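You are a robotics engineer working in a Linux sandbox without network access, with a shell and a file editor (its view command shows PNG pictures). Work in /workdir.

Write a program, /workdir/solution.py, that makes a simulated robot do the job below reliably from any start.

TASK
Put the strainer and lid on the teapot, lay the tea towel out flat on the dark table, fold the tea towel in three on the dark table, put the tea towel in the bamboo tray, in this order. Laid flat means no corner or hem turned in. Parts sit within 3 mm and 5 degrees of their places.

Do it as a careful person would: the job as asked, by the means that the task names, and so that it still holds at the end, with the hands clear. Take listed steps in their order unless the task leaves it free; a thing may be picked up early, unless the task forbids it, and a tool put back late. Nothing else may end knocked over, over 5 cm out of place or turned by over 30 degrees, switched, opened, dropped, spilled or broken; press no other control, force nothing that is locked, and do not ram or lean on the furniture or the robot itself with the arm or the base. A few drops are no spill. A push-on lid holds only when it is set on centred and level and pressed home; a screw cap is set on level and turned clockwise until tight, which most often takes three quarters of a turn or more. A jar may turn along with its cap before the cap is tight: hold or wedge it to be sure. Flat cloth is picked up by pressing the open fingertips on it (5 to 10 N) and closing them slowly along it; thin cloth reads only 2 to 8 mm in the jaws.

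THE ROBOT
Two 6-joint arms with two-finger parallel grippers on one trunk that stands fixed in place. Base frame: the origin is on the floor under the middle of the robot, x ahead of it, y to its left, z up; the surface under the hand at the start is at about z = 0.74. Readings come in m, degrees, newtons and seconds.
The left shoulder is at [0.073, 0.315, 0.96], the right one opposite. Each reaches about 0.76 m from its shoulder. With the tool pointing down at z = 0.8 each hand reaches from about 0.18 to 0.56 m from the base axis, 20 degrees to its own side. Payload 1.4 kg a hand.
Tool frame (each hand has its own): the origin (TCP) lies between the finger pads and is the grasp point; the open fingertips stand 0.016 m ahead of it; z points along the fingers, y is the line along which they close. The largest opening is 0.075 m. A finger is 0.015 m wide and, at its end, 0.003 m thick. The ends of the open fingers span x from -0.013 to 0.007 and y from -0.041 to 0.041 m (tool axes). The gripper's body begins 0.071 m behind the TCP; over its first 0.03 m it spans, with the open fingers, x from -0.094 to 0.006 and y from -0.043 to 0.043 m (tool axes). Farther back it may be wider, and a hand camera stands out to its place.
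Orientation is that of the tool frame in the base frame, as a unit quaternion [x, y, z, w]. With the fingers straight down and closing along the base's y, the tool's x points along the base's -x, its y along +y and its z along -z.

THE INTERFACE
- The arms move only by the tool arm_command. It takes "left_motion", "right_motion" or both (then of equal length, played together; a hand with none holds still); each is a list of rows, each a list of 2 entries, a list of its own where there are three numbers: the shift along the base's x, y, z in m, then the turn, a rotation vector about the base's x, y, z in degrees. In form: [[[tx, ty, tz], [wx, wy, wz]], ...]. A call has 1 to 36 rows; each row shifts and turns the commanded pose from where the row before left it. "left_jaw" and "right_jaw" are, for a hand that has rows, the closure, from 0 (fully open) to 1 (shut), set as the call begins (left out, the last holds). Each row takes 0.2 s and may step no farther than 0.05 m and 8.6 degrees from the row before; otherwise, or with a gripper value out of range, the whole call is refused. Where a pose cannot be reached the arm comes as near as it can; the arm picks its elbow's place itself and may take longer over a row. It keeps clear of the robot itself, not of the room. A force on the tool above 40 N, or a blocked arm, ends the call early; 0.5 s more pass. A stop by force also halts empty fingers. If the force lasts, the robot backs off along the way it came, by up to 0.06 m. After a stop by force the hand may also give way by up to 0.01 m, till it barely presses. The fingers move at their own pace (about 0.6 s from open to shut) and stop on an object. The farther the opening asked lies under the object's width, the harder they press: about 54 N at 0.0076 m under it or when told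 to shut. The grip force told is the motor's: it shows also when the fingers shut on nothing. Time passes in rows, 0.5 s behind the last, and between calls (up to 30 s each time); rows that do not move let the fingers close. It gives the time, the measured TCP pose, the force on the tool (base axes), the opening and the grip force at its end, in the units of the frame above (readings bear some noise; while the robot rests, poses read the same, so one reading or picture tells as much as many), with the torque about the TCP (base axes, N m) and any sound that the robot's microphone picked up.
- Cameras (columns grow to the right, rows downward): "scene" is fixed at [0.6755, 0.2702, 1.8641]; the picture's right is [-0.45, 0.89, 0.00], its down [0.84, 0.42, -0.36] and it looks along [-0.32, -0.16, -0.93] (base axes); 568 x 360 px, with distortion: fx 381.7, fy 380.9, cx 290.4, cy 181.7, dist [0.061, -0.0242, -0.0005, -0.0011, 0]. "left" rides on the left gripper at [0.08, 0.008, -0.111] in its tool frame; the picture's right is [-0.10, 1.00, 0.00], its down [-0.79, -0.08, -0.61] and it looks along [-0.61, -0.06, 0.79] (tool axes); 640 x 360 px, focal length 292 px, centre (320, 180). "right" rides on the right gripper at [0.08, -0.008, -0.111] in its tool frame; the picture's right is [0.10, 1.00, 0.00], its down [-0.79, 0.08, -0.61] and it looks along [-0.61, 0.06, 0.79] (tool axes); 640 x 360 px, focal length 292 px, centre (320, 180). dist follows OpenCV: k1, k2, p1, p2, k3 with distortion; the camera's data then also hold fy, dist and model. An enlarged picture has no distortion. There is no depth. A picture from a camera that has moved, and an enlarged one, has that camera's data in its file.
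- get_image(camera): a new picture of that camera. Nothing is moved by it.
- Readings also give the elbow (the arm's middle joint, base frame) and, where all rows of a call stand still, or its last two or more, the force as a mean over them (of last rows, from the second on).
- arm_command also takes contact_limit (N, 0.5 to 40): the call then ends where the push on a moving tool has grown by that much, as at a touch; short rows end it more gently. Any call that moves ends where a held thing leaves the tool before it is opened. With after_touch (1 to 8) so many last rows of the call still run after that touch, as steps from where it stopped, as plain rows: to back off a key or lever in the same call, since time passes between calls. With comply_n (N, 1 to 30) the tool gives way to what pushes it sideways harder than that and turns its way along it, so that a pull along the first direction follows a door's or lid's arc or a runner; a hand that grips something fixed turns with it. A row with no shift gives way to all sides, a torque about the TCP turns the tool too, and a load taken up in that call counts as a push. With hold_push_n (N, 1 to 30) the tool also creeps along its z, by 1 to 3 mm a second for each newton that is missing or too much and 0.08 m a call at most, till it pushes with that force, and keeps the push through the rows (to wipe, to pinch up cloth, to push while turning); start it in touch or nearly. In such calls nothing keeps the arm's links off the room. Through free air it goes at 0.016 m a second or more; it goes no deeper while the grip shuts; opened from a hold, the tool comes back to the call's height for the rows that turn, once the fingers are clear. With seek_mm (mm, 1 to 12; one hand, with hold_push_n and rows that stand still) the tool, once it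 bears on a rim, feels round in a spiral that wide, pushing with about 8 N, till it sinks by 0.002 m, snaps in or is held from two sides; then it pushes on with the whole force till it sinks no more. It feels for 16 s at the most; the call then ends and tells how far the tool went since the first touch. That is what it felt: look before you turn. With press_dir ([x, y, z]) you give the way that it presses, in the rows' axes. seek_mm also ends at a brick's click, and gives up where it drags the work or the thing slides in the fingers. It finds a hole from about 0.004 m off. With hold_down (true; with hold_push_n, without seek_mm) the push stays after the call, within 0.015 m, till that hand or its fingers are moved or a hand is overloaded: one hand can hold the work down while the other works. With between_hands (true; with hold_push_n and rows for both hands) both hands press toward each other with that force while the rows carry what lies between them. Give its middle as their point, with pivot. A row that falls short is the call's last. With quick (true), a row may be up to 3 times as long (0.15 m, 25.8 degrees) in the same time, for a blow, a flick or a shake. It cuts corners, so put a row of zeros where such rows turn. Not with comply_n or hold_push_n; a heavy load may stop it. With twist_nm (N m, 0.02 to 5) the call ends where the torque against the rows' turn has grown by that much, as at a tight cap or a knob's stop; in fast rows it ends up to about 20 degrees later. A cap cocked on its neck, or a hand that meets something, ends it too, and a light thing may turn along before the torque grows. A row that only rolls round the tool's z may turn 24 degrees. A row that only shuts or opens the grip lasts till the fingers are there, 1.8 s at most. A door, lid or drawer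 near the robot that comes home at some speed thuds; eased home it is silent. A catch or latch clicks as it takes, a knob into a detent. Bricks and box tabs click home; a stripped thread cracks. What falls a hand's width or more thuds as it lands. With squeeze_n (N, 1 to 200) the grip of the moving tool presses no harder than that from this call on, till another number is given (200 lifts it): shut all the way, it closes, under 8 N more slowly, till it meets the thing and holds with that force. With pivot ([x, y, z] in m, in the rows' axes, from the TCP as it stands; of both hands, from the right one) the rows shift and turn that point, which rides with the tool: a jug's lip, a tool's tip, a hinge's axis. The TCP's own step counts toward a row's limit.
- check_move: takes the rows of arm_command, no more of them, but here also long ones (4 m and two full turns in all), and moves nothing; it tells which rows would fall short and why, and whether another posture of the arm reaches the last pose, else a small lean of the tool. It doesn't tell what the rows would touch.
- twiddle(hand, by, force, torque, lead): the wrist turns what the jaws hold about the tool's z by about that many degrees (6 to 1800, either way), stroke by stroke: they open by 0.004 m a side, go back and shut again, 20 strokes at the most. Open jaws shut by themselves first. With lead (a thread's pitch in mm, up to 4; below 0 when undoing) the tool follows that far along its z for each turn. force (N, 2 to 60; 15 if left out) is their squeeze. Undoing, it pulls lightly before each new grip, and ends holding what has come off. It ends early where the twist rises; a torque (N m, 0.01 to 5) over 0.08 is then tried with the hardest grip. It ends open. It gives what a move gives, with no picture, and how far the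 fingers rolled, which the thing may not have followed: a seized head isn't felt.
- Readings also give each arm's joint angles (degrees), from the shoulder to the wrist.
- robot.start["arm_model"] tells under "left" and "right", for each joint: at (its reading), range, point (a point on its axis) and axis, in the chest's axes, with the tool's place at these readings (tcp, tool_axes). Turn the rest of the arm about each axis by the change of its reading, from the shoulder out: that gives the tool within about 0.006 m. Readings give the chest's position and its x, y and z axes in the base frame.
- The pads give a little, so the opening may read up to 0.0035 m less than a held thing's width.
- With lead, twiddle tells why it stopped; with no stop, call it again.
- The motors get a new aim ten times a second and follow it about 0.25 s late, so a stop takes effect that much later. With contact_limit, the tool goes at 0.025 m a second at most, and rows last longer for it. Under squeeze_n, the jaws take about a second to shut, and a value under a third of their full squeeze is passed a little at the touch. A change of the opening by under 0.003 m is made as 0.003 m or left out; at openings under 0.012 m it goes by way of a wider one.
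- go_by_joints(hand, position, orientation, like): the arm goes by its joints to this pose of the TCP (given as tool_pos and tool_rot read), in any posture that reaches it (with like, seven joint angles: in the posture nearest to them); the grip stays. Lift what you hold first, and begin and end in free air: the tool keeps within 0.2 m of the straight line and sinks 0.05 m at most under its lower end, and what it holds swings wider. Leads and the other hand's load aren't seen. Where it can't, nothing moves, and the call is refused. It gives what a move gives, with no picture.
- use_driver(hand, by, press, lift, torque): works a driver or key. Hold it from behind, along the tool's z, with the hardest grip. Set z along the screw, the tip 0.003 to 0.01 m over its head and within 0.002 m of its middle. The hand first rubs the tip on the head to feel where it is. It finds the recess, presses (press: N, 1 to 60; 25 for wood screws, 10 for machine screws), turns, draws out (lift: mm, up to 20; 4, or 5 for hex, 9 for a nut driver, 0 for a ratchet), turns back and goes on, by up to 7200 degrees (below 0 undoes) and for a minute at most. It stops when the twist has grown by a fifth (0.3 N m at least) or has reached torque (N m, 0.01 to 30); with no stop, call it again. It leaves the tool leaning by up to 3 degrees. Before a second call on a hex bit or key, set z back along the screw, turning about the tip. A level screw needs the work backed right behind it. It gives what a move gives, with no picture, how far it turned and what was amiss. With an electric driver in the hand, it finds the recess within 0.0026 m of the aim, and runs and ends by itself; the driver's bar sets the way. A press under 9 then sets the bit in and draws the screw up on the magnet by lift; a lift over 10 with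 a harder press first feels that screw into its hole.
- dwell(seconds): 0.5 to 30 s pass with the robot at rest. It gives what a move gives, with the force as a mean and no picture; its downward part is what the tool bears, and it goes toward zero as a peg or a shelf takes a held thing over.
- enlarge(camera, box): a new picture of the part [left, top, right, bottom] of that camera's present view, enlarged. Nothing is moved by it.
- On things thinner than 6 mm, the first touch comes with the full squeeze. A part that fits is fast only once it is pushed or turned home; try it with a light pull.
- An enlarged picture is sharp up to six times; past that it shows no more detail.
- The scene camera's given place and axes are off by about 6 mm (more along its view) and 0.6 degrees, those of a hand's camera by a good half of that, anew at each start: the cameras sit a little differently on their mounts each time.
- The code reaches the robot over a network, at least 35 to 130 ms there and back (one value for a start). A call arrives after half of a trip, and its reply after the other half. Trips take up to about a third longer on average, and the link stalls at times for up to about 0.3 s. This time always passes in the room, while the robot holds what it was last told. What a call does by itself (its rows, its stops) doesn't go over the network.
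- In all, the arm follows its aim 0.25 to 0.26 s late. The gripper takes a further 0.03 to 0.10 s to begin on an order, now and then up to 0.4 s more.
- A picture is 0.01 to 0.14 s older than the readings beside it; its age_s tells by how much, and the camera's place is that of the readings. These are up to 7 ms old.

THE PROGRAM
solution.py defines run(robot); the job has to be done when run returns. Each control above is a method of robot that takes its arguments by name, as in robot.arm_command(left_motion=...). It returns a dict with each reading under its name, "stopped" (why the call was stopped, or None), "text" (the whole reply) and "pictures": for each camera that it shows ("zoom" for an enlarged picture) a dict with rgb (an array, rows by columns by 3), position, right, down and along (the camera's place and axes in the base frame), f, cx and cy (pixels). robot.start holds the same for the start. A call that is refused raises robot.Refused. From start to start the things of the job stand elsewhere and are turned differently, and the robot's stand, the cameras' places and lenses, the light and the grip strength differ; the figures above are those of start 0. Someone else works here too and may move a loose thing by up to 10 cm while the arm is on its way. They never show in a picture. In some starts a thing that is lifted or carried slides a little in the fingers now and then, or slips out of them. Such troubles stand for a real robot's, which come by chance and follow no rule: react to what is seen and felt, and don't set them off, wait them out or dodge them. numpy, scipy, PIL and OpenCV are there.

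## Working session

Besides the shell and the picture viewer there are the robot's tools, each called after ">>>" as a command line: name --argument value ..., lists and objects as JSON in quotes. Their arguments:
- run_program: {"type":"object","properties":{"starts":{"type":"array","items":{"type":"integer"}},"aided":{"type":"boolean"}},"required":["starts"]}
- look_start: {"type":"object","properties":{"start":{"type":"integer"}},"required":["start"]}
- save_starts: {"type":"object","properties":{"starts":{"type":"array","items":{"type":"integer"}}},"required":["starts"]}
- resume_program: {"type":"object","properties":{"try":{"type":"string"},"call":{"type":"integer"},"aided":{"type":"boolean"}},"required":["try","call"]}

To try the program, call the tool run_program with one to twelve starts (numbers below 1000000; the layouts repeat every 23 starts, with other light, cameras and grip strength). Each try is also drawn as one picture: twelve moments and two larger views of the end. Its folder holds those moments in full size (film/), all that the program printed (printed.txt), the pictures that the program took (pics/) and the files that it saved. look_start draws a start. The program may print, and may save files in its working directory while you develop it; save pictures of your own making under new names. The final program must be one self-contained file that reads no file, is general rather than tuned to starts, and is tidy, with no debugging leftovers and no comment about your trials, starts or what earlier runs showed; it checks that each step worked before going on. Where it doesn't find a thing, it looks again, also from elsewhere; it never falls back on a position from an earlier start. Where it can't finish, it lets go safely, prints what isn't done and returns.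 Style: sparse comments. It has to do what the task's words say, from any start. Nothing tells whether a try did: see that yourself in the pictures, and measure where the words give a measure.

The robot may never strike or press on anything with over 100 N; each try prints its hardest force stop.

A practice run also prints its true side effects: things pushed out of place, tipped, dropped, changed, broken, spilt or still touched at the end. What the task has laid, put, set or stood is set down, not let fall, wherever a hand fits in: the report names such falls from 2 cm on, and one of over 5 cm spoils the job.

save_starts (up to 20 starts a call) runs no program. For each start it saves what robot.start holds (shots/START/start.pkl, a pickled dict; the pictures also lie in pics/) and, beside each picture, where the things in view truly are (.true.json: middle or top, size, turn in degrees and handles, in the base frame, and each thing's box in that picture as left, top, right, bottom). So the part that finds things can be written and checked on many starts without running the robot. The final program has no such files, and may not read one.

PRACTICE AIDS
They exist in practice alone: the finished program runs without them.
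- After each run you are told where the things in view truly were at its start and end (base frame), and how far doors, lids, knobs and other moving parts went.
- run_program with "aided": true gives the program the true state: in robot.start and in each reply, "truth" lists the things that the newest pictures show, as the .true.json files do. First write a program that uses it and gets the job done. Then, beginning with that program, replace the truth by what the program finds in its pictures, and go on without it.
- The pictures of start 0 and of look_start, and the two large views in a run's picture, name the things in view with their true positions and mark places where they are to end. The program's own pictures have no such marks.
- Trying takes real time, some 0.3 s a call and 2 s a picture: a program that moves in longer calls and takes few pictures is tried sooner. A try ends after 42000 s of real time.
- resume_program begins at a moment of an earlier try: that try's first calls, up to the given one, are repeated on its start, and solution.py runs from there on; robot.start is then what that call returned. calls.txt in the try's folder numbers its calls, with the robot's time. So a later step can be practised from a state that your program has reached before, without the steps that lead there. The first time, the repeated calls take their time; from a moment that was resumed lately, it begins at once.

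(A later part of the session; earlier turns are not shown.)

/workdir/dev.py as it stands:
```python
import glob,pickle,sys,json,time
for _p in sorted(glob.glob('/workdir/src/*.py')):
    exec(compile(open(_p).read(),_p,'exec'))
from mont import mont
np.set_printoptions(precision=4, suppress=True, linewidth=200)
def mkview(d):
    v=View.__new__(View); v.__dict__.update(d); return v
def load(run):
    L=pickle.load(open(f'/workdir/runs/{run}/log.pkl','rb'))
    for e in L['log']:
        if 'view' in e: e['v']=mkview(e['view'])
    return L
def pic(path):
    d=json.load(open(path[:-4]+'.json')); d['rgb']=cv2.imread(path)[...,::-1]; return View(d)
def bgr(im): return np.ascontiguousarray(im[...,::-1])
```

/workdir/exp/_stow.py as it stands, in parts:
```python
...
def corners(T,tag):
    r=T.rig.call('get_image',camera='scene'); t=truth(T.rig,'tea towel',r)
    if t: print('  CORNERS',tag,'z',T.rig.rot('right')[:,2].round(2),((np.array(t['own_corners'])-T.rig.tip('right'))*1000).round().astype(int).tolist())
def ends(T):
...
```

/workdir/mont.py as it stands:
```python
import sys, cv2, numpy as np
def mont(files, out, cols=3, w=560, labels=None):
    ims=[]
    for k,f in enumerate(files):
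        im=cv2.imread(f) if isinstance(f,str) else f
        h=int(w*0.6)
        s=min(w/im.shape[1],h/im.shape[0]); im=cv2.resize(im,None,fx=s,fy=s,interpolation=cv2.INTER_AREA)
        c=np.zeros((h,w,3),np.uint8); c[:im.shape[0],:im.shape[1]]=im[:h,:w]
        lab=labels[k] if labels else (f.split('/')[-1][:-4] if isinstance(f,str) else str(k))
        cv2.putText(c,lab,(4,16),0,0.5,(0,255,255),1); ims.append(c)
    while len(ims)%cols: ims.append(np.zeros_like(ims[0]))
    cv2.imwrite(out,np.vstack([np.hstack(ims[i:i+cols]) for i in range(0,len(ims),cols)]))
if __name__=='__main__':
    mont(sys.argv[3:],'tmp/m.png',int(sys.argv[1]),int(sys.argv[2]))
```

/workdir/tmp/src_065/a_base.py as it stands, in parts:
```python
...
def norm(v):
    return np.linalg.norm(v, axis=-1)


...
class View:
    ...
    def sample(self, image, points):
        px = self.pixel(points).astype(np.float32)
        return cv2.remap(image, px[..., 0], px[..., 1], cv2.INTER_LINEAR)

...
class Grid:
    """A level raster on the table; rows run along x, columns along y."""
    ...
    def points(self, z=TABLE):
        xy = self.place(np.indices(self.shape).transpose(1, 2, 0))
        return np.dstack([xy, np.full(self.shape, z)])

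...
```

View /workdir/tmp/m.png

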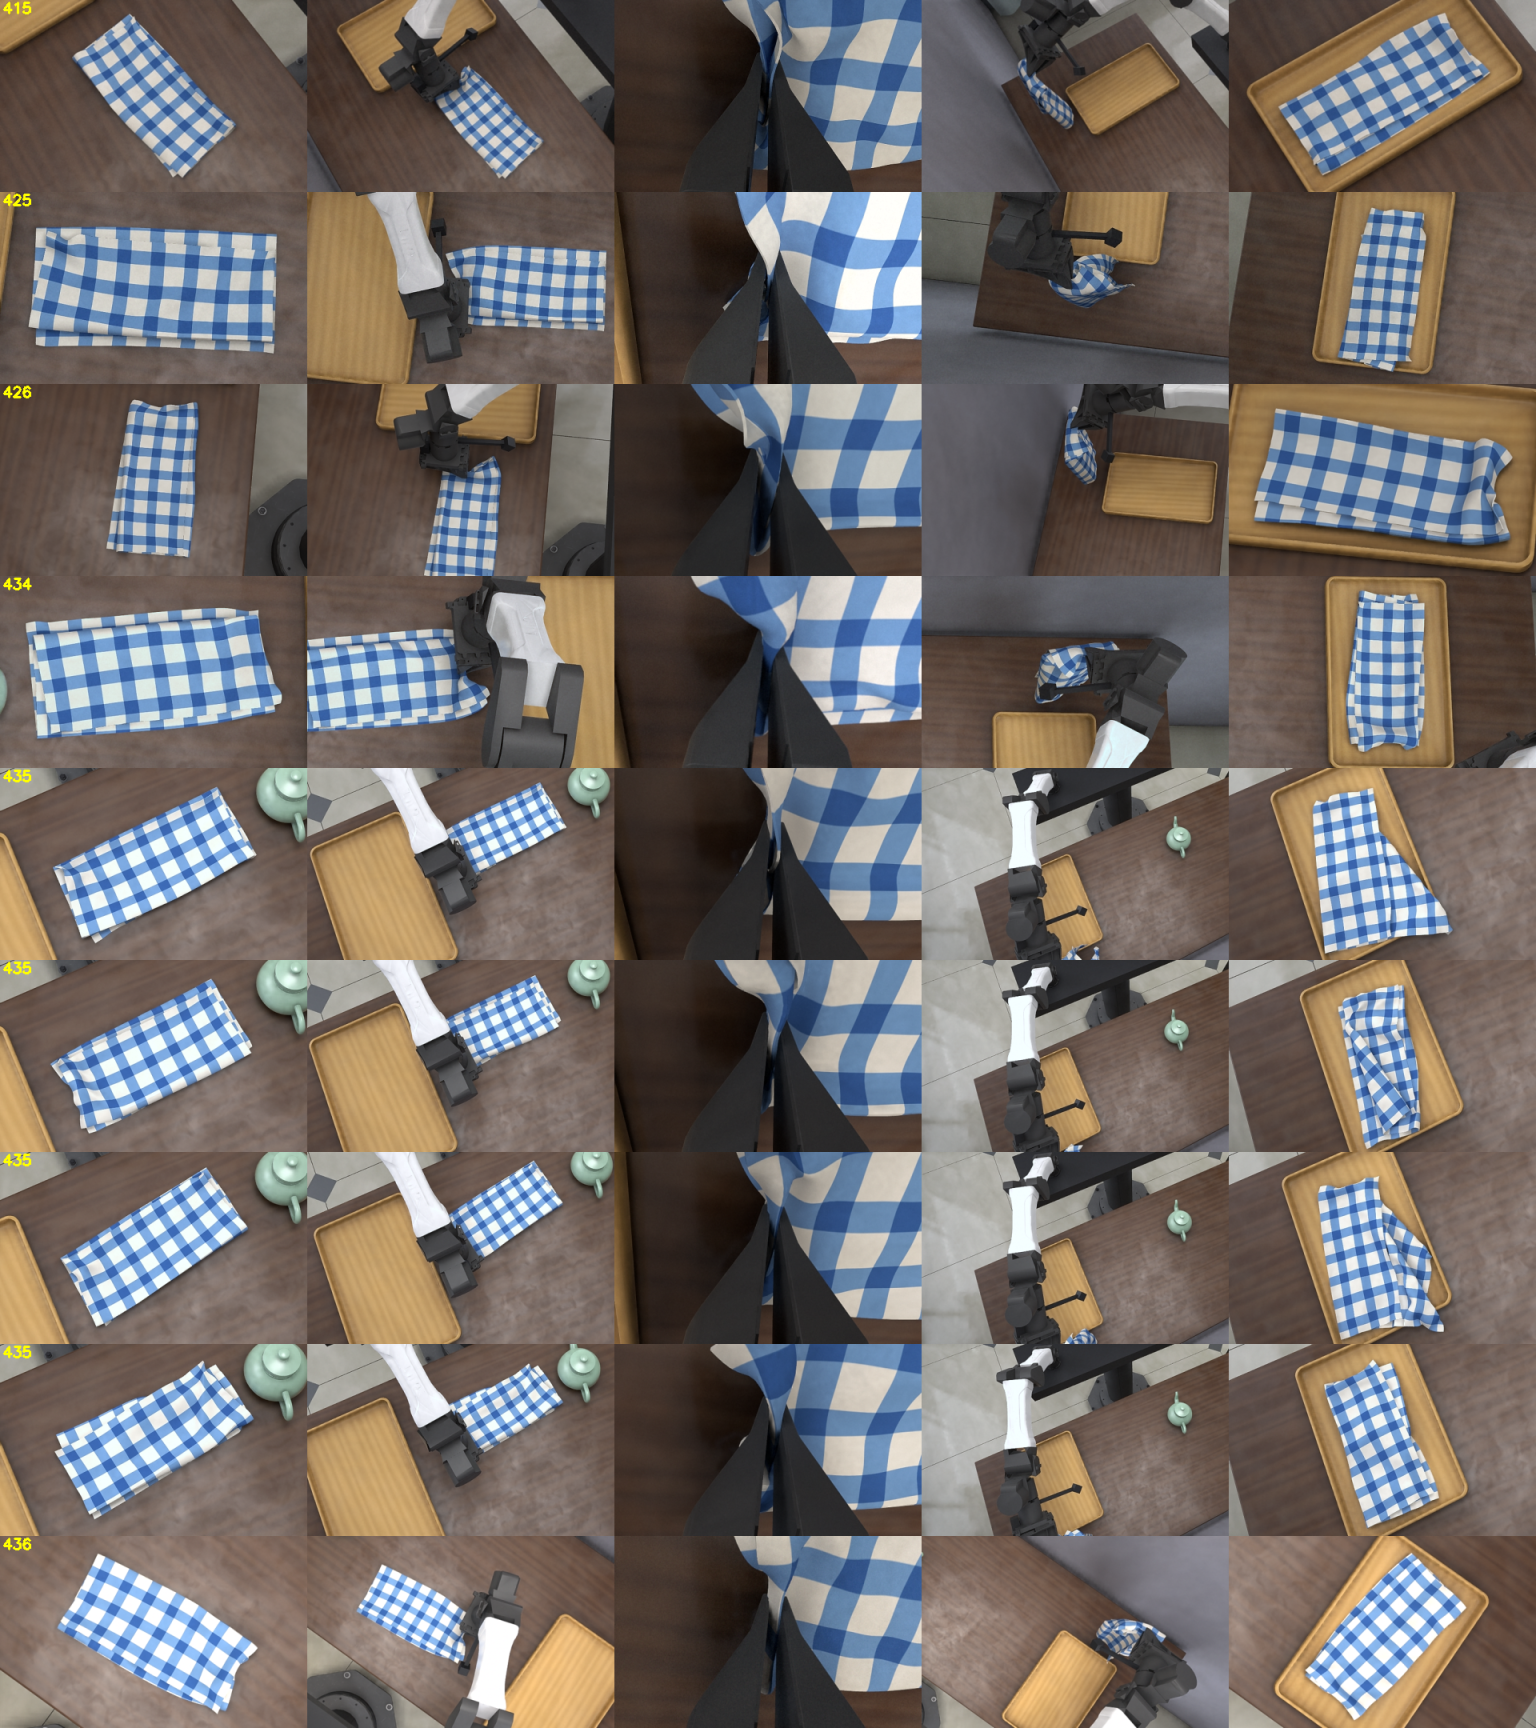

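```bash
cd /workdir; grep -n -A3 "scoop -> False" runs/070_start415/log.txt | head -12 | cut -c1-200; grep -n "STOP\|!!" runs/070_start415/moves.txt | tail -8 | cut -c1-330; cat sheet.py | head -30; cat t103.py | head -30
```

```text
143:   scoop -> False t 469.1
144-   stow -> None t 469.1
145-LOOK 12 t=472 real=1485 call=283 area=0.040 box=[0.301 0.142] flat=False 
146-    truth [[0.512, 0.018, 0.741], [0.539, -0.272, 0.741], [0.405, -0.273, 0.75], [0.377, 0.004, 0.761]] open 0.34 top 0.763
147:   scoop -> False t 475.3
148-   stow -> None t 475.3
149-LOOK 13 t=478 real=1491 call=287 area=0.040 box=[0.301 0.142] flat=False 
150-    truth [[0.512, 0.018, 0.741], [0.539, -0.272, 0.741], [0.405, -0.273, 0.75], [0.377, 0.004, 0.761]] open 0.34 top 0.763
151:   scoop -> False t 481.6
152-   stow -> None t 481.6
153-LOOK 14 t=484 real=1496 call=291 area=0.040 box=[0.301 0.142] flat=False 
154-    truth [[0.512, 0.018, 0.741], [0.539, -0.272, 0.741], [0.405, -0.273, 0.75], [0.377, 0.004, 0.761]] open 0.34 top 0.763
102:164 t=246 n=1 | l tip=[0.379 0.028 1.172] lag=[-2.  3. -4.] z=[ 0.6 -0.6 -0.6] F=[-3.  0. -4.] w=2.0/60 | r tip=[ 0.378 -0.288  1.175] lag=[  3. -16.  -2.] z=[ 0.5  0.6 -0.6] F=[-1.  2. -2.] w=2.0/59  !!right hand out of reach, approached as far as the arm can: row 1 (row 1: joint 6 at its end (1 is at the shoulder); short b
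188:280 t=469 n=11 | r tip=[ 0.472 -0.273  0.885] lag=[ -1.  -2. -36.] z=[ 0.   0.7 -0.7] F=[ 8. -3.  2.] w=44.9/0  !!right hand out of reach, approached as far as the arm can: row 11 (row 11: joint 4 at its end (1 is at the shoulder); short by 0.032 m and 6.0 degrees)
190:284 t=475 n=11 | r tip=[ 0.48  -0.275  0.899] lag=[  3.   2. -50.] z=[ 0.1  0.7 -0.7] F=[ 7. -3.  3.] w=44.9/0  !!right hand out of reach, approached as far as the arm can: row 11 (row 11: joint 4 at its end (1 is at the shoulder); short by 0.044 m and 8.0 degrees)
192:288 t=482 n=11 | r tip=[ 0.465 -0.275  0.886] lag=[  0.   0. -37.] z=[ 0.   0.7 -0.7] F=[ 6. -2.  2.] w=44.9/0  !!right hand out of reach, approached as far as the arm can: row 11 (row 11: joint 4 at its end (1 is at the shoulder); short by 0.034 m and 6.0 degrees)
194:292 t=488 n=11 | r tip=[ 0.472 -0.273  0.884] lag=[ -1.  -1. -35.] z=[ 0.   0.7 -0.7] F=[ 8. -2.  2.] w=44.9/0  !!right hand out of reach, approached as far as the arm can: row 11 (row 11: joint 4 at its end (1 is at the shoulder); short by 0.034 m and 6.0 degrees)
196:296 t=494 n=11 | r tip=[ 0.481 -0.274  0.898] lag=[  1.  -0. -48.] z=[ 0.1  0.7 -0.7] F=[10. -3.  2.] w=44.9/0  !!right hand out of reach, approached as far as the arm can: row 11 (row 11: joint 4 at its end (1 is at the shoulder); short by 0.045 m and 8.0 degrees)
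198:300 t=500 n=11 | r tip=[ 0.467 -0.27   0.88 ] lag=[ -2.  -5. -32.] z=[ 0.   0.7 -0.7] F=[ 5. -3.  1.] w=44.9/0  !!right hand out of reach, approached as far as the arm can: row 11 (row 11: joint 4 at its end (1 is at the shoulder); short by 0.028 m and 5.0 degrees)
# python3 sheet.py RUNNO starts... : ortho views (robot at bottom, +y left) with picks; env W (px), C (columns), R (a:b looks)
from dev import *
import os
def ortho(e,cell):
    mid=(e['room']['ends'].mean() if 'room' in e else 0)
    G=Grid((0.17,mid-.55),(0.8,mid+.33),cell); im=bgr(e['v'].sample(e['v'].rgb,G.points(0.743))).copy()
    ix=lambda p:tuple(int(round(a)) for a in G.index(p)[::-1])
    for h,c in e.get('pick',{}).items(): cv2.circle(im,ix(c[0]+c[1]*0.015),int(0.016/cell),(0,0,255) if h=='right' else (0,255,0),2)
    return np.ascontiguousarray(im[::-1,::-1])
def crop(e,W):
    t=e.get('truth'); v=e['v']; c=v.point(np.array(v.rgb.shape[1::-1])/2,TABLE)[:2]
    G=Grid(c-[.26,.29],c+[.26,.29],.58/W); im=bgr(v.sample(v.rgb,G.points(0.743))).copy(); ix=lambda p:tuple(int(round(a)) for a in G.index(p)[::-1])
    for h,k in e.get('pick',{}).items(): cv2.circle(im,ix(k[0]+k[1]*0.015),int(0.018/G.cell),(0,0,255) if h=='right' else (0,255,0),2)
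    return cv2.resize(np.ascontiguousarray(im[::-1,::-1]),(W,int(W*.9)))
if __name__=='__main__':
    run=sys.argv[1]; rows=[]; W=int(os.environ.get('W',170)); C=int(os.environ.get('C',11)); R=slice(*[int(x) if x else None for x in os.environ.get('R',':').split(':')])
    for s in sys.argv[2:]:
        ims=[]
        for i,e in list(enumerate(e for e in load(f'{run}_start{s}')['log'] if e['tag']=='look'))[R]:
            im=crop(e,W); t=e.get('truth'); did=''.join({'lay_flat':'A','lay_end':'S','lay_peaks':'D','turn_over':'T','scoop':'','stow':'w'}.get(w,w[0]) for w in e.get('did','').split()).replace('lt','t').replace('lD','D')
            cv2.putText(im,f"{s}.{i} {t['lies_open'] if t else ''} {did}",(3,12),0,0.42,(0,255,255),1); ims.append(im)
        for i in range(0,len(ims),C): rows.append(np.hstack((ims[i:i+C]+[0*ims[0]]*C)[:C]))
    cv2.imwrite('tmp/m.png',np.vstack(rows))
# near-flat states: t103.py RUN [F|N] [starts]
from dev import *
import glob,os
W=int(os.environ.get('W',300)); N=int(os.environ.get('C',6)); ims=[]
for run in sorted(sum((glob.glob(f'runs/{r}_start*') for r in sys.argv[1].split(',')),[])):
    if len(sys.argv)>3 and run.split('start')[1] not in sys.argv[3:]: continue
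    L=[e for e in load(run[5:])['log'] if e['tag']=='look']
    info={int(l.split()[1]):l for l in open(run+'/log.txt') if l.startswith('LOOK') and l.split()[1].isdigit()}
    for i,e in enumerate(L):
        if i not in info: continue
        a=float(info[i].split('area=')[1][:5]); fl='flat=True' in info[i]
        if a<.112 or fl!=(sys.argv[2]=='F'): continue
        v=e['v']; c=v.point(np.array(v.rgb.shape[1::-1])/2,TABLE)[:2]; s=Shape(v,Grid(c-.35,c+.35,.001)); m,ax,l,w=s.box()
        u,vv=np.meshgrid(np.linspace(.18,-.18,W),np.linspace(.235,-.235,int(W*1.3))); P=np.dstack([m+vv[...,None]*ax+u[...,None]*left_of(ax),0*u+.743])
        im=np.ascontiguousarray(bgr(v.sample(v.rgb,P))); t=e.get('truth') or {}
        cv2.putText(im,f"{run.split('start')[1]}.{i} a{a*1000:.0f} o{t.get('lies_open','')} top{(t.get('top_z',.74)-.74)*1000:.0f}",(3,13),0,0.5,(0,255,255),1); ims.append(im)
cv2.imwrite('tmp/m.png',np.vstack([np.hstack((ims[i:i+N]+[0*ims[0]]*N)[:N]) for i in range(0,len(ims),N)]))
```

```bash
cd /workdir; W=170 C=11 python3 sheet.py 070 418
```

```text
(no output)
```

View /workdir/tmp/m.png

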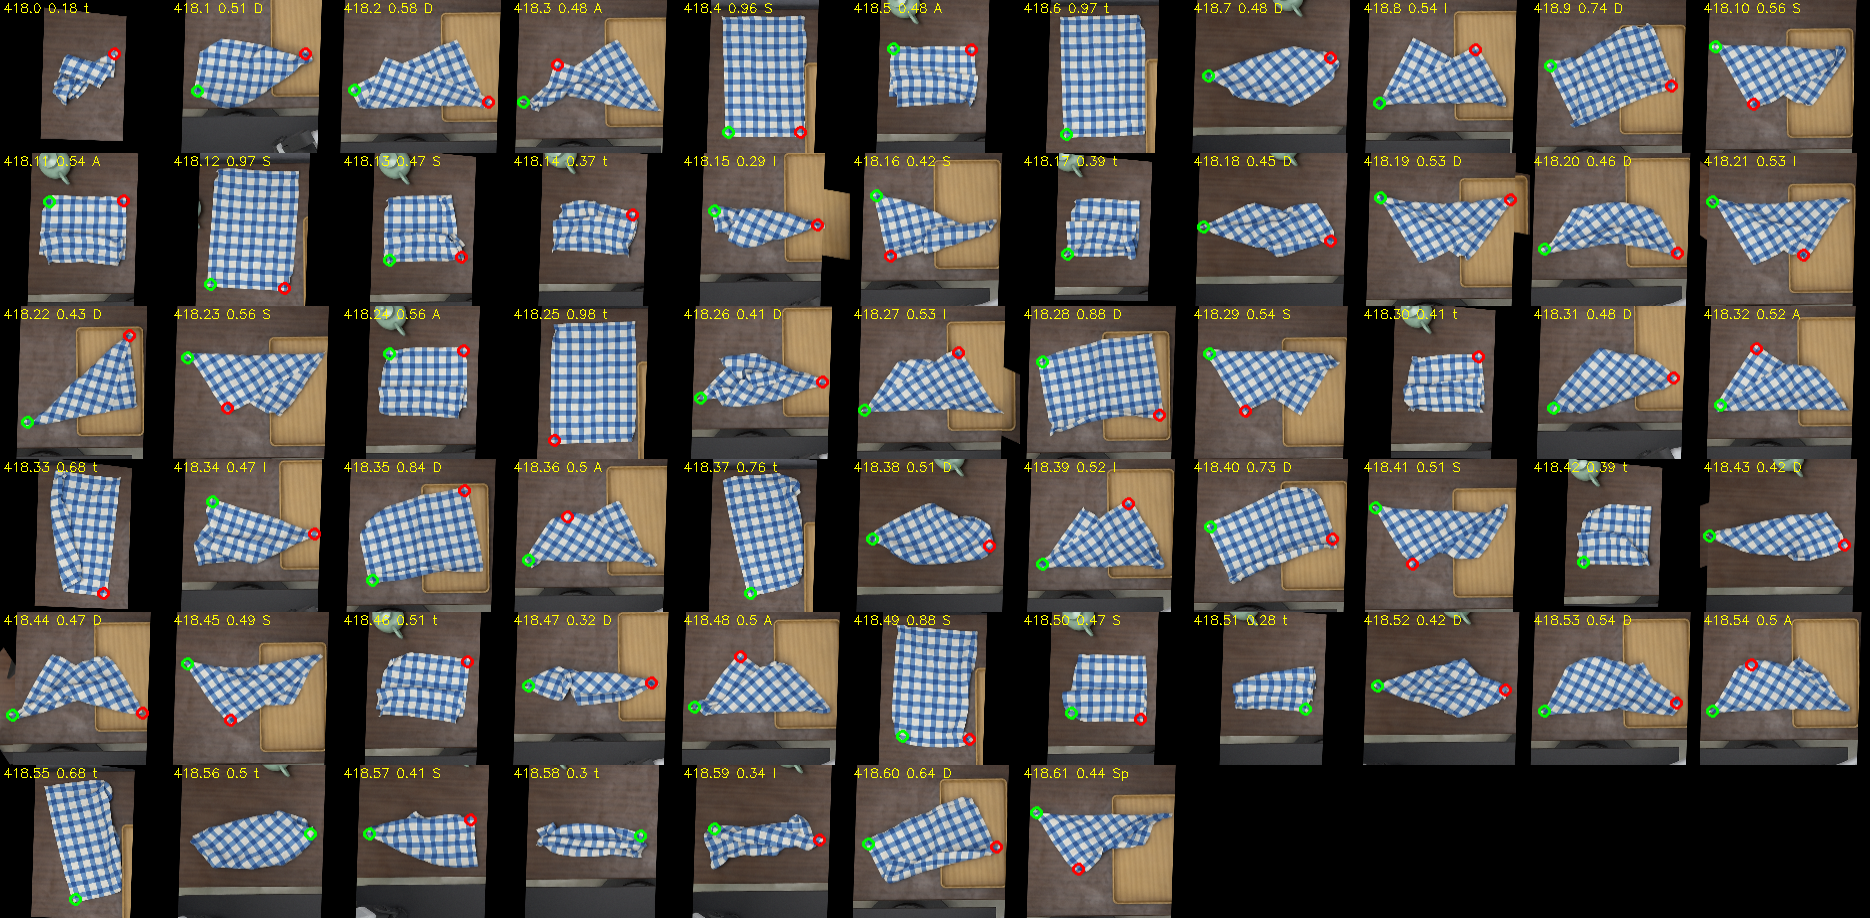

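```bash
cd /workdir; W=380 C=5 python3 t103.py 070 N
```

```text
(no output)
```

View /workdir/tmp/m.png

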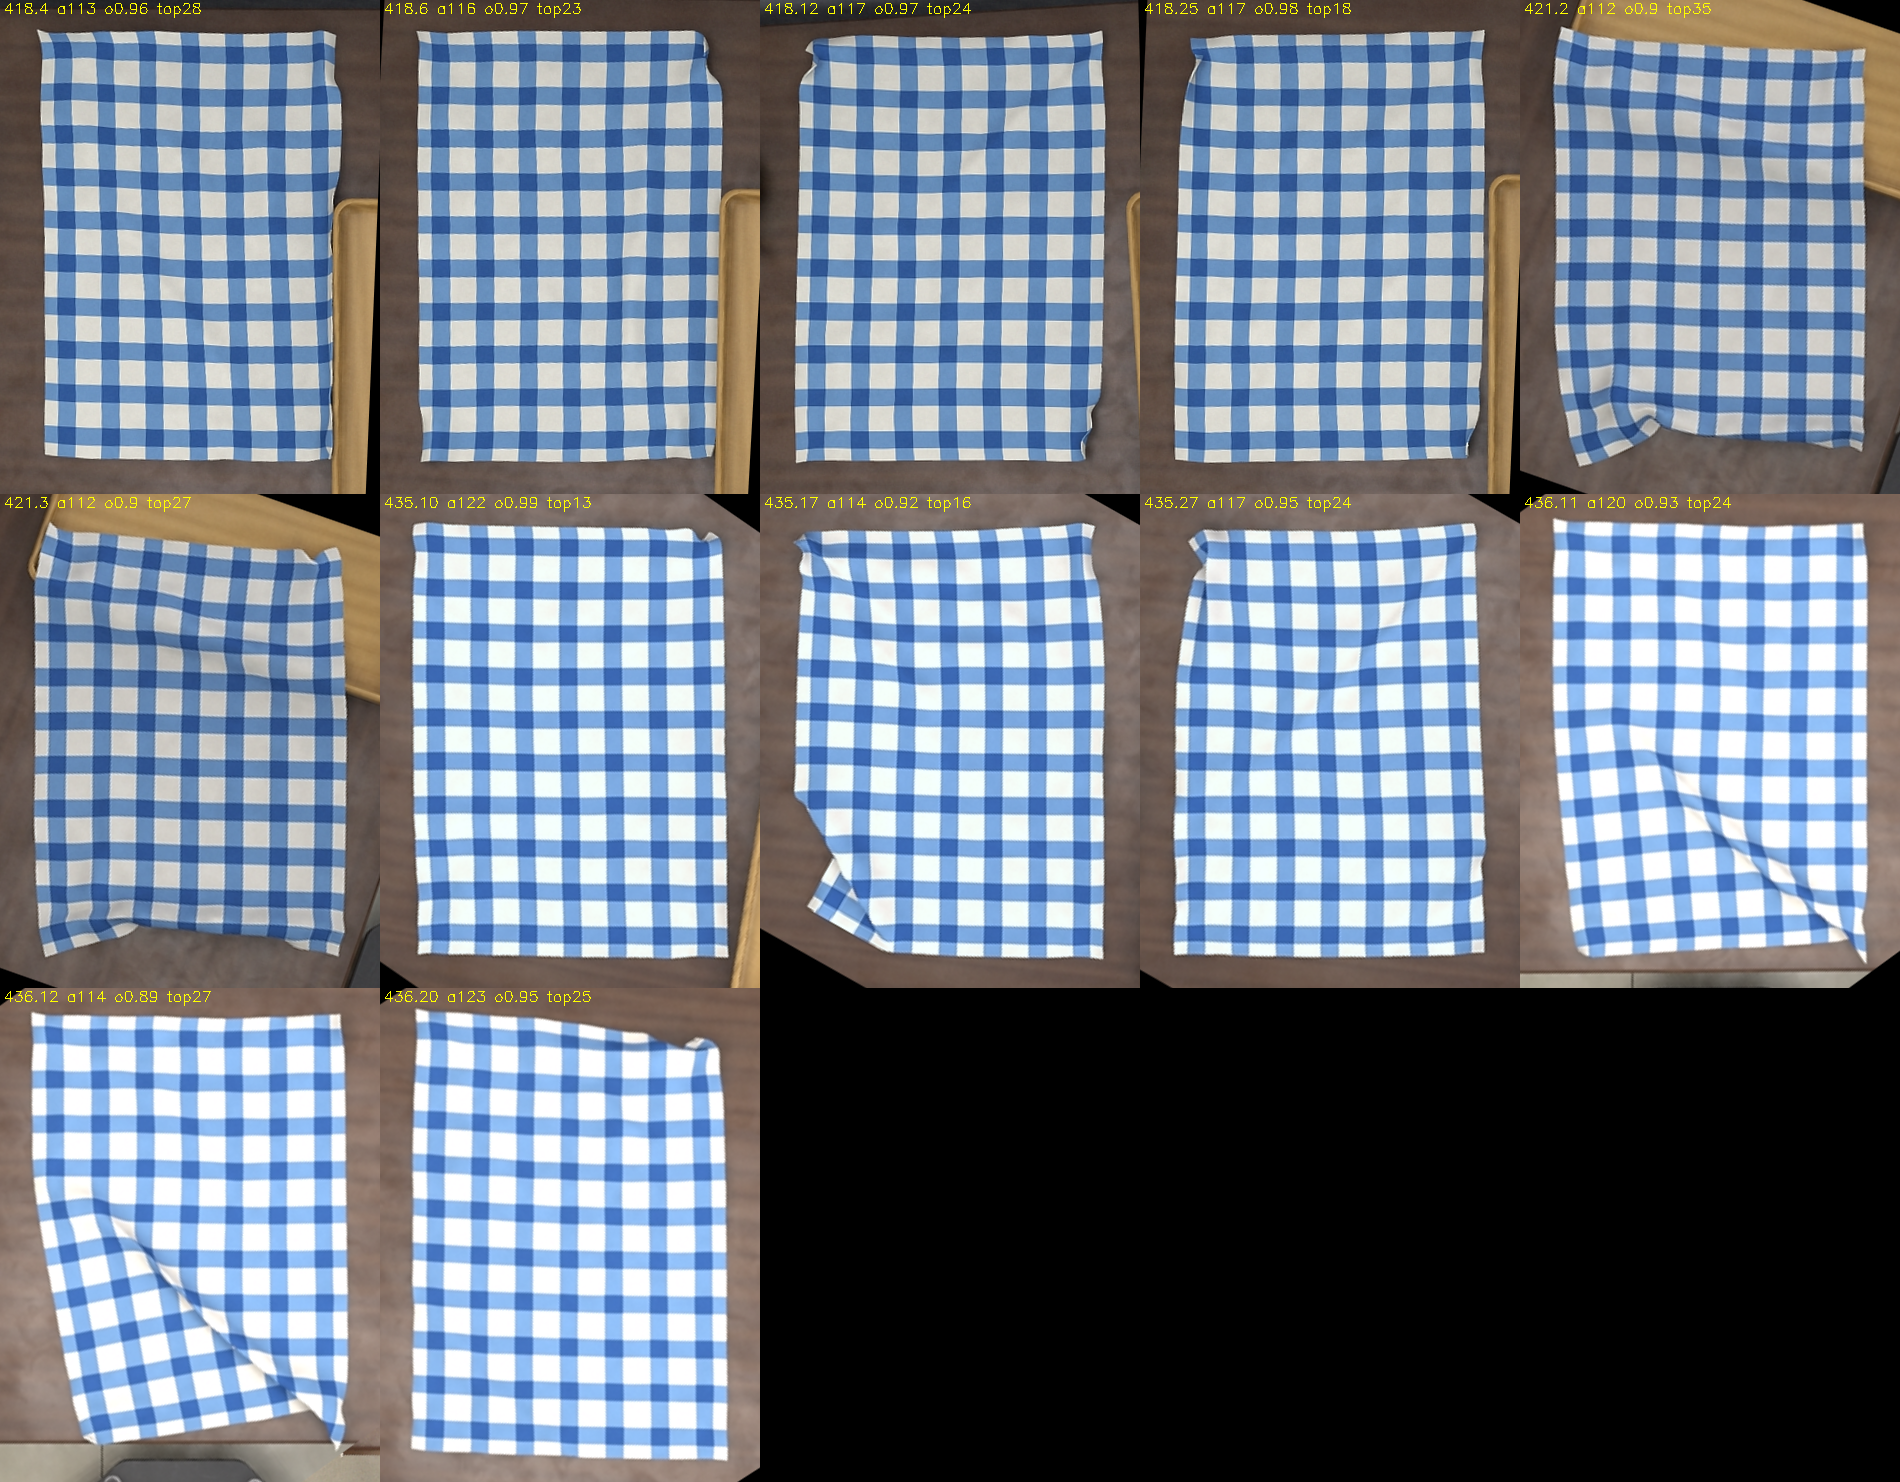

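```bash
cd /workdir; cat > t115.py <<'EOF'
# corner zooms by true corner: t115.py RUN_start looks...
from dev import *
L=[e for e in load(sys.argv[1])['log'] if e['tag']=='look']; cols=[]; W=190
for i in map(int,sys.argv[2:]):
    e=L[i]; v=e['v']; ims=[]
    for k,c in enumerate(e['truth']['own_corners']):
        c=np.array(c); G=Grid(c[:2]-.055,c[:2]+.055,.11/W); im=np.ascontiguousarray(bgr(v.sample(v.rgb,G.points(0.745)))[::-1,::-1])
        p=[h[0] for h,q in e.get('pick',{}).items() if norm(q[0]-c[:2])<.04]
        cv2.putText(im,f"{i}.{k} z{(c[2]-.74)*1000:.0f} {''.join(p)}",(3,13),0,0.5,(0,255,255),1); ims.append(cv2.resize(im,(W,W)))
    cols.append(np.vstack(ims))
cv2.imwrite('tmp/m.png',np.hstack(cols))
EOF
python3 t115.py 070_start418 2 3 4 5 6 8 9 10 11 12; cp tmp/m.png tmp/m1.png; python3 t115.py 070_start418 13 19 23 24 25 27 28 29 32 35; python3 -c "
import cv2,numpy as np; cv2.imwrite('tmp/m.png',np.vstack([cv2.imread('tmp/m1.png'),cv2.imread('tmp/m.png')]))"; grep "^LOOK\|SHUT" runs/070_start418/log.txt | cut -c1-110 | sed -n 1,60p
```

```text
    SHUT l z=0.793 F=2 lean=30 open=75 w=57.0 
    SHUT l z=0.764 F=2 lean=30 open=75 w=16.3 
LOOK 0 t=163 real=357 call=124 area=0.022 box=[0.261 0.151] flat=False 
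    SHUT r z=0.735 F=7 lean=3 open=38 w=2.4 (15, 90, 0.5, False)
LOOK 1 t=194 real=447 call=138 area=0.061 box=[0.388 0.235] flat=False 
    SHUT l z=0.740 F=10 lean=12 open=38 w=2.9 (15, 90, 0.5, False)
    SHUT r z=0.738 F=6 lean=0 open=37 w=2.4 (15, 90, 0.5, False)
LOOK 2 t=231 real=577 call=155 area=0.069 box=[0.485 0.23 ] flat=False 
    SHUT l z=0.739 F=12 lean=1 open=37 w=2.0 (15, 90, 0.5, True)
    SHUT r z=0.740 F=9 lean=0 open=38 w=2.6 (15, 90, 0.5, True)
LOOK 3 t=269 real=707 call=172 area=0.056 box=[0.481 0.241] flat=False 
    SHUT l z=0.740 F=12 lean=27 open=37 w=1.5 (15, 90, 0.5, False)
    SHUT r z=0.741 F=7 lean=43 open=38 w=2.2 (17, 65, 0.5, True)
LOOK 4 t=311 real=829 call=196 area=0.113 box=[0.412 0.289] flat=False ready
    SHUT l z=0.739 F=14 lean=23 open=38 w=0.2 (15, 90, 0.5, True)
    SHUT r z=0.737 F=12 lean=22 open=37 w=4.4 (15, 90, 0.5, False)
    SHUT l z=0.739 F=11 lean=12 open=37 w=2.2 (17, 65, 0.5, True)
LOOK 5 t=356 real=1021 call=217 area=0.057 box=[0.303 0.21 ] flat=False 
    SHUT l z=0.736 F=11 lean=1 open=38 w=0.9 (15, 90, 0.5, True)
    SHUT r z=0.735 F=8 lean=2 open=38 w=0.0 (15, 90, 0.5, True)
    SHUT l z=0.736 F=10 lean=1 open=38 w=2.0 (17, 65, 0.5, True)
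    SHUT r z=0.734 F=8 lean=2 open=38 w=2.2 (17, 65, 0.5, True)
LOOK 6 t=398 real=1141 call=238 area=0.116 box=[0.412 0.29 ] flat=False ready
    SHUT l z=0.738 F=9 lean=1 open=37 w=2.0 (15, 90, 0.5, True)
LOOK 7 t=427 real=1215 call=252 area=0.058 box=[0.456 0.197] flat=False 
    SHUT l z=0.738 F=11 lean=1 open=38 w=1.5 (15, 90, 0.5, False)
    SHUT r z=0.735 F=10 lean=2 open=38 w=2.6 (15, 90, 0.5, False)
LOOK 8 t=463 real=1311 call=269 area=0.065 box=[0.446 0.231] flat=False 
    SHUT l z=0.737 F=9 lean=0 open=37 w=2.2 (15, 90, 0.5, False)
    SHUT r z=0.740 F=9 lean=1 open=37 w=2.0 (15, 90, 0.5, True)
LOOK 9 t=496 real=1411 call=287 area=0.088 box=[0.391 0.255] flat=False 
    SHUT l z=0.737 F=11 lean=11 open=38 w=1.8 (15, 90, 0.5, True)
    SHUT r z=0.743 F=10 lean=1 open=38 w=3.1 (15, 90, 0.5, True)
LOOK 10 t=533 real=1516 call=304 area=0.067 box=[0.464 0.218] flat=False 
    SHUT l z=0.741 F=10 lean=34 open=38 w=2.0 (15, 90, 0.5, False)
    SHUT r z=0.737 F=12 lean=22 open=38 w=1.8 (15, 90, 0.5, False)
LOOK 11 t=567 real=1595 call=321 area=0.064 box=[0.296 0.236] flat=False 
    SHUT l z=0.737 F=12 lean=2 open=37 w=2.9 (15, 90, 0.5, False)
    SHUT r z=0.735 F=8 lean=3 open=37 w=2.4 (15, 90, 0.5, True)
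LOOK 12 t=604 real=1682 call=338 area=0.117 box=[0.411 0.296] flat=False ready
    SHUT l z=0.737 F=12 lean=11 open=38 w=2.0 (15, 90, 0.5, True)
    SHUT r z=0.735 F=11 lean=11 open=37 w=1.5 (15, 90, 0.5, False)
LOOK 13 t=636 real=1743 call=355 area=0.055 box=[0.279 0.229] flat=False 
    SHUT l z=0.739 F=25 lean=22 open=38 w=2.2 (15, 90, 0.5, False)
    SHUT r z=0.737 F=15 lean=23 open=38 w=2.0 (15, 90, 0.5, False)
LOOK 14 t=668 real=1807 call=372 area=0.043 box=[0.289 0.181] flat=False 
    SHUT r z=0.737 F=11 lean=2 open=37 w=0.7 (15, 90, 0.5, True)
    SHUT r z=0.737 F=4 lean=2 open=37 w=1.8 (17, 65, 0.5, True)
LOOK 15 t=711 real=1902 call=393 area=0.034 box=[0.394 0.139] flat=False 
    SHUT l z=0.738 F=9 lean=2 open=37 w=2.9 (15, 90, 0.5, False)
    SHUT r z=0.743 F=10 lean=0 open=37 w=0.0 (15, 90, 0.5, False)
    SHUT r z=0.742 F=8 lean=0 open=45 w=2.0 (27, 90, 0.4, False)
LOOK 16 t=756 real=2054 call=415 area=0.049 box=[0.433 0.214] flat=False 
    SHUT l z=0.737 F=10 lean=28 open=37 w=2.2 (15, 90, 0.5, False)
    SHUT r z=0.742 F=25 lean=40 open=37 w=7.3 (15, 90, 0.5, False)
LOOK 17 t=790 real=2149 call=432 area=0.046 box=[0.253 0.204] flat=False 
    SHUT l z=0.737 F=10 lean=0 open=38 w=2.6 (15, 90, 0.5, False)
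LOOK 18 t=817 real=2206 call=446 area=0.053 box=[0.461 0.183] flat=False 
    SHUT l z=0.737 F=8 lean=0 open=37 w=1.8 (15, 90, 0.5, False)
    SHUT r z=0.736 F=9 lean=1 open=38 w=2.0 (15, 90, 0.5, False)
```

View /workdir/tmp/m.png

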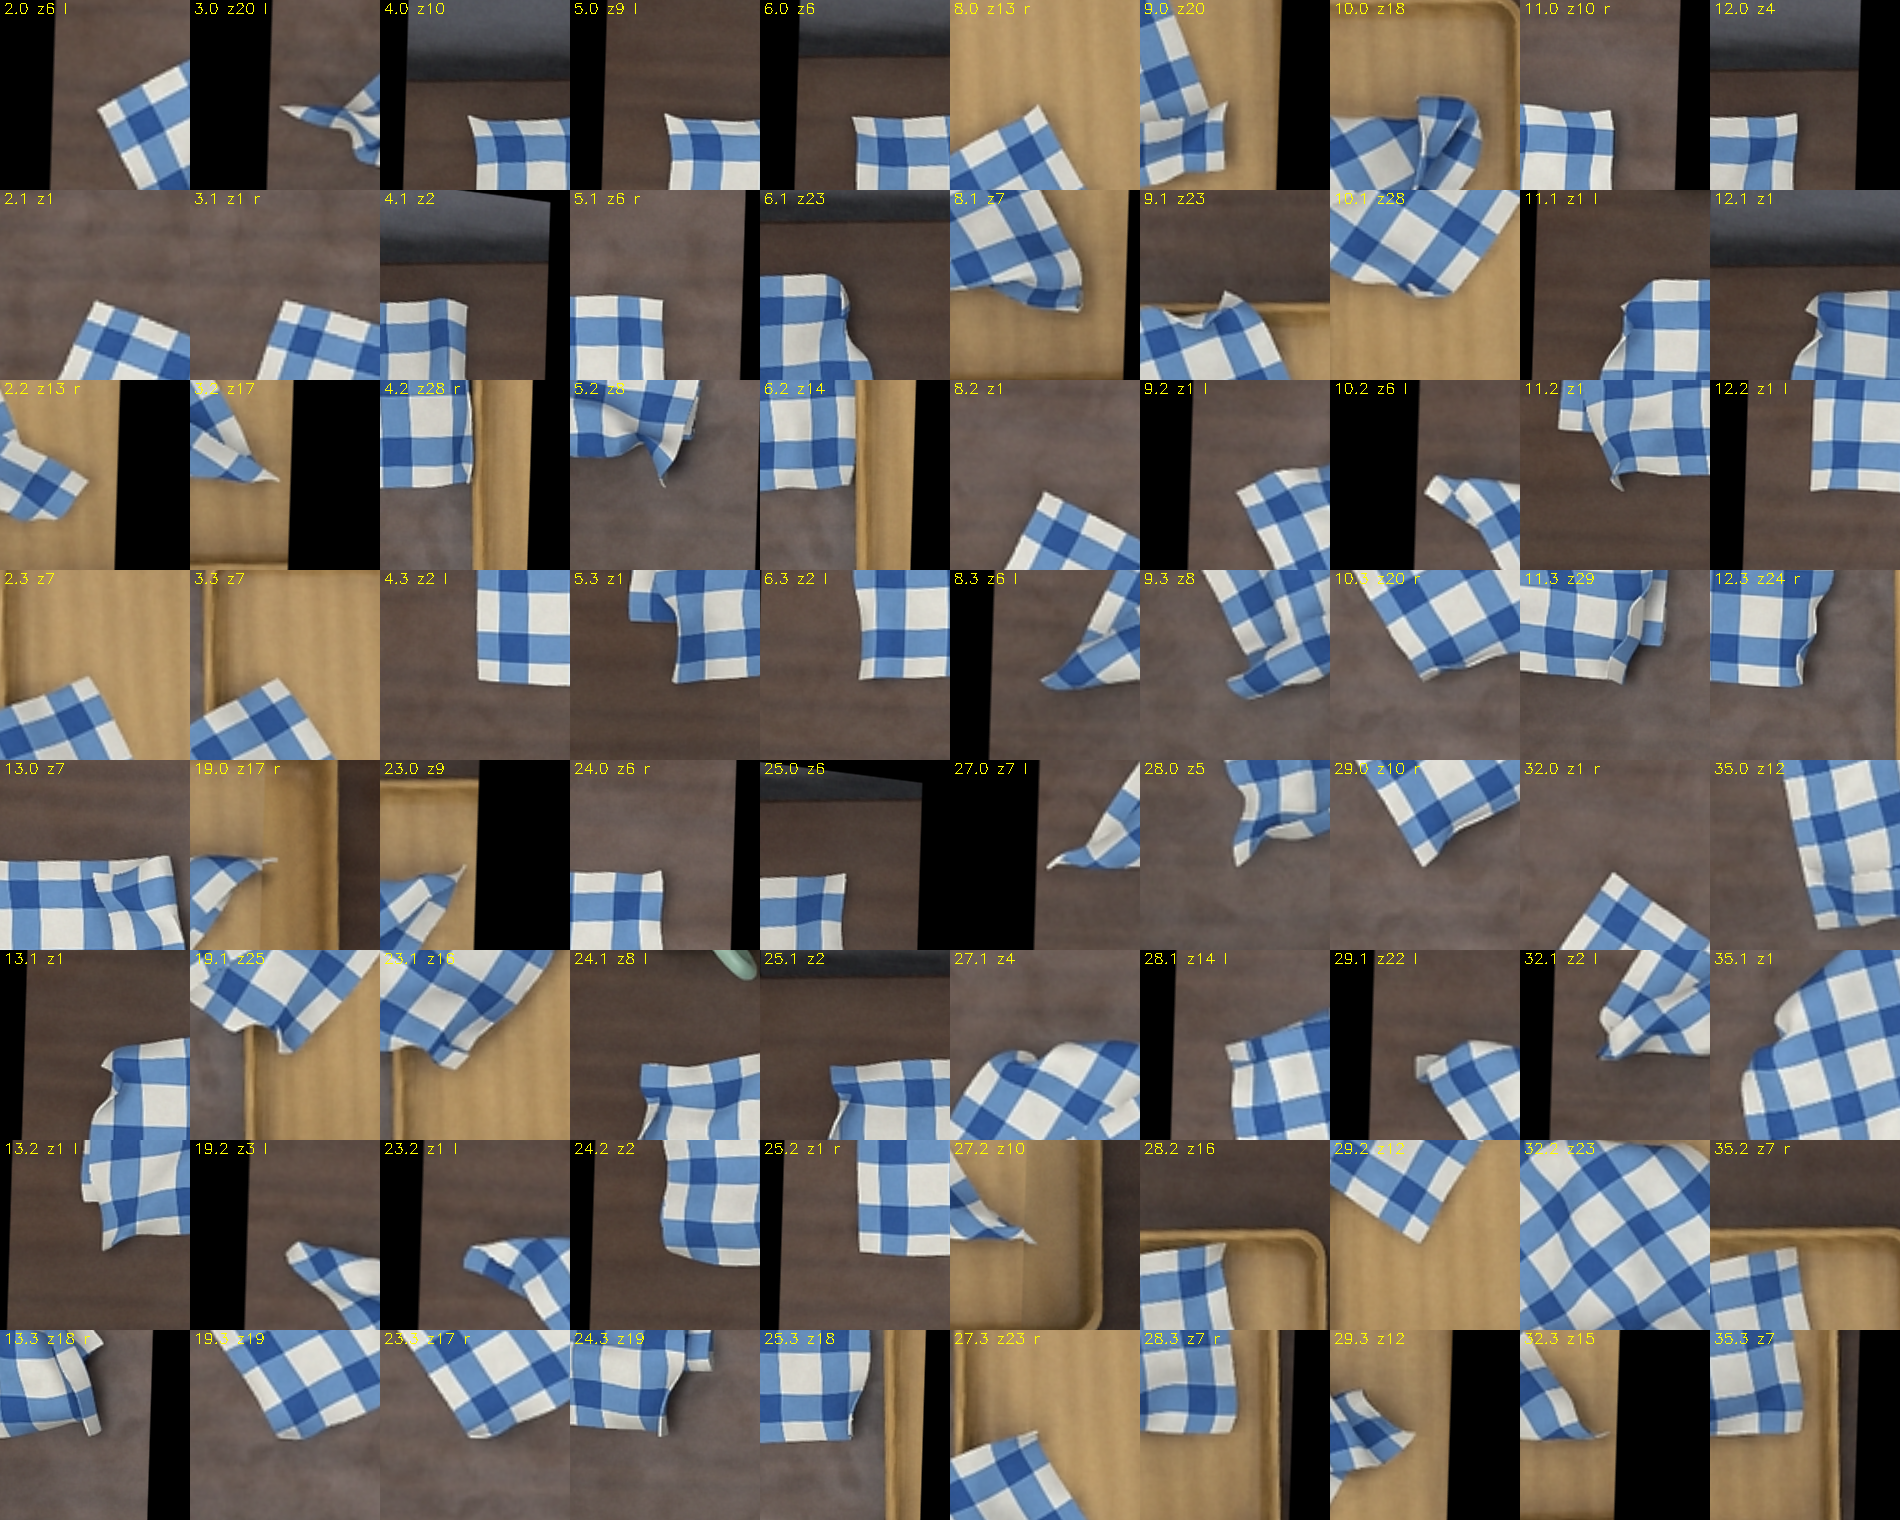

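>>> save_starts --starts '[418,435]'

```text
shots/418: start.pkl, pics/000_scene.true.json, pics/000_right.true.json, pics/000_left.true.json
shots/435: start.pkl, pics/000_scene.true.json, pics/000_right.true.json, pics/000_left.true.json
```

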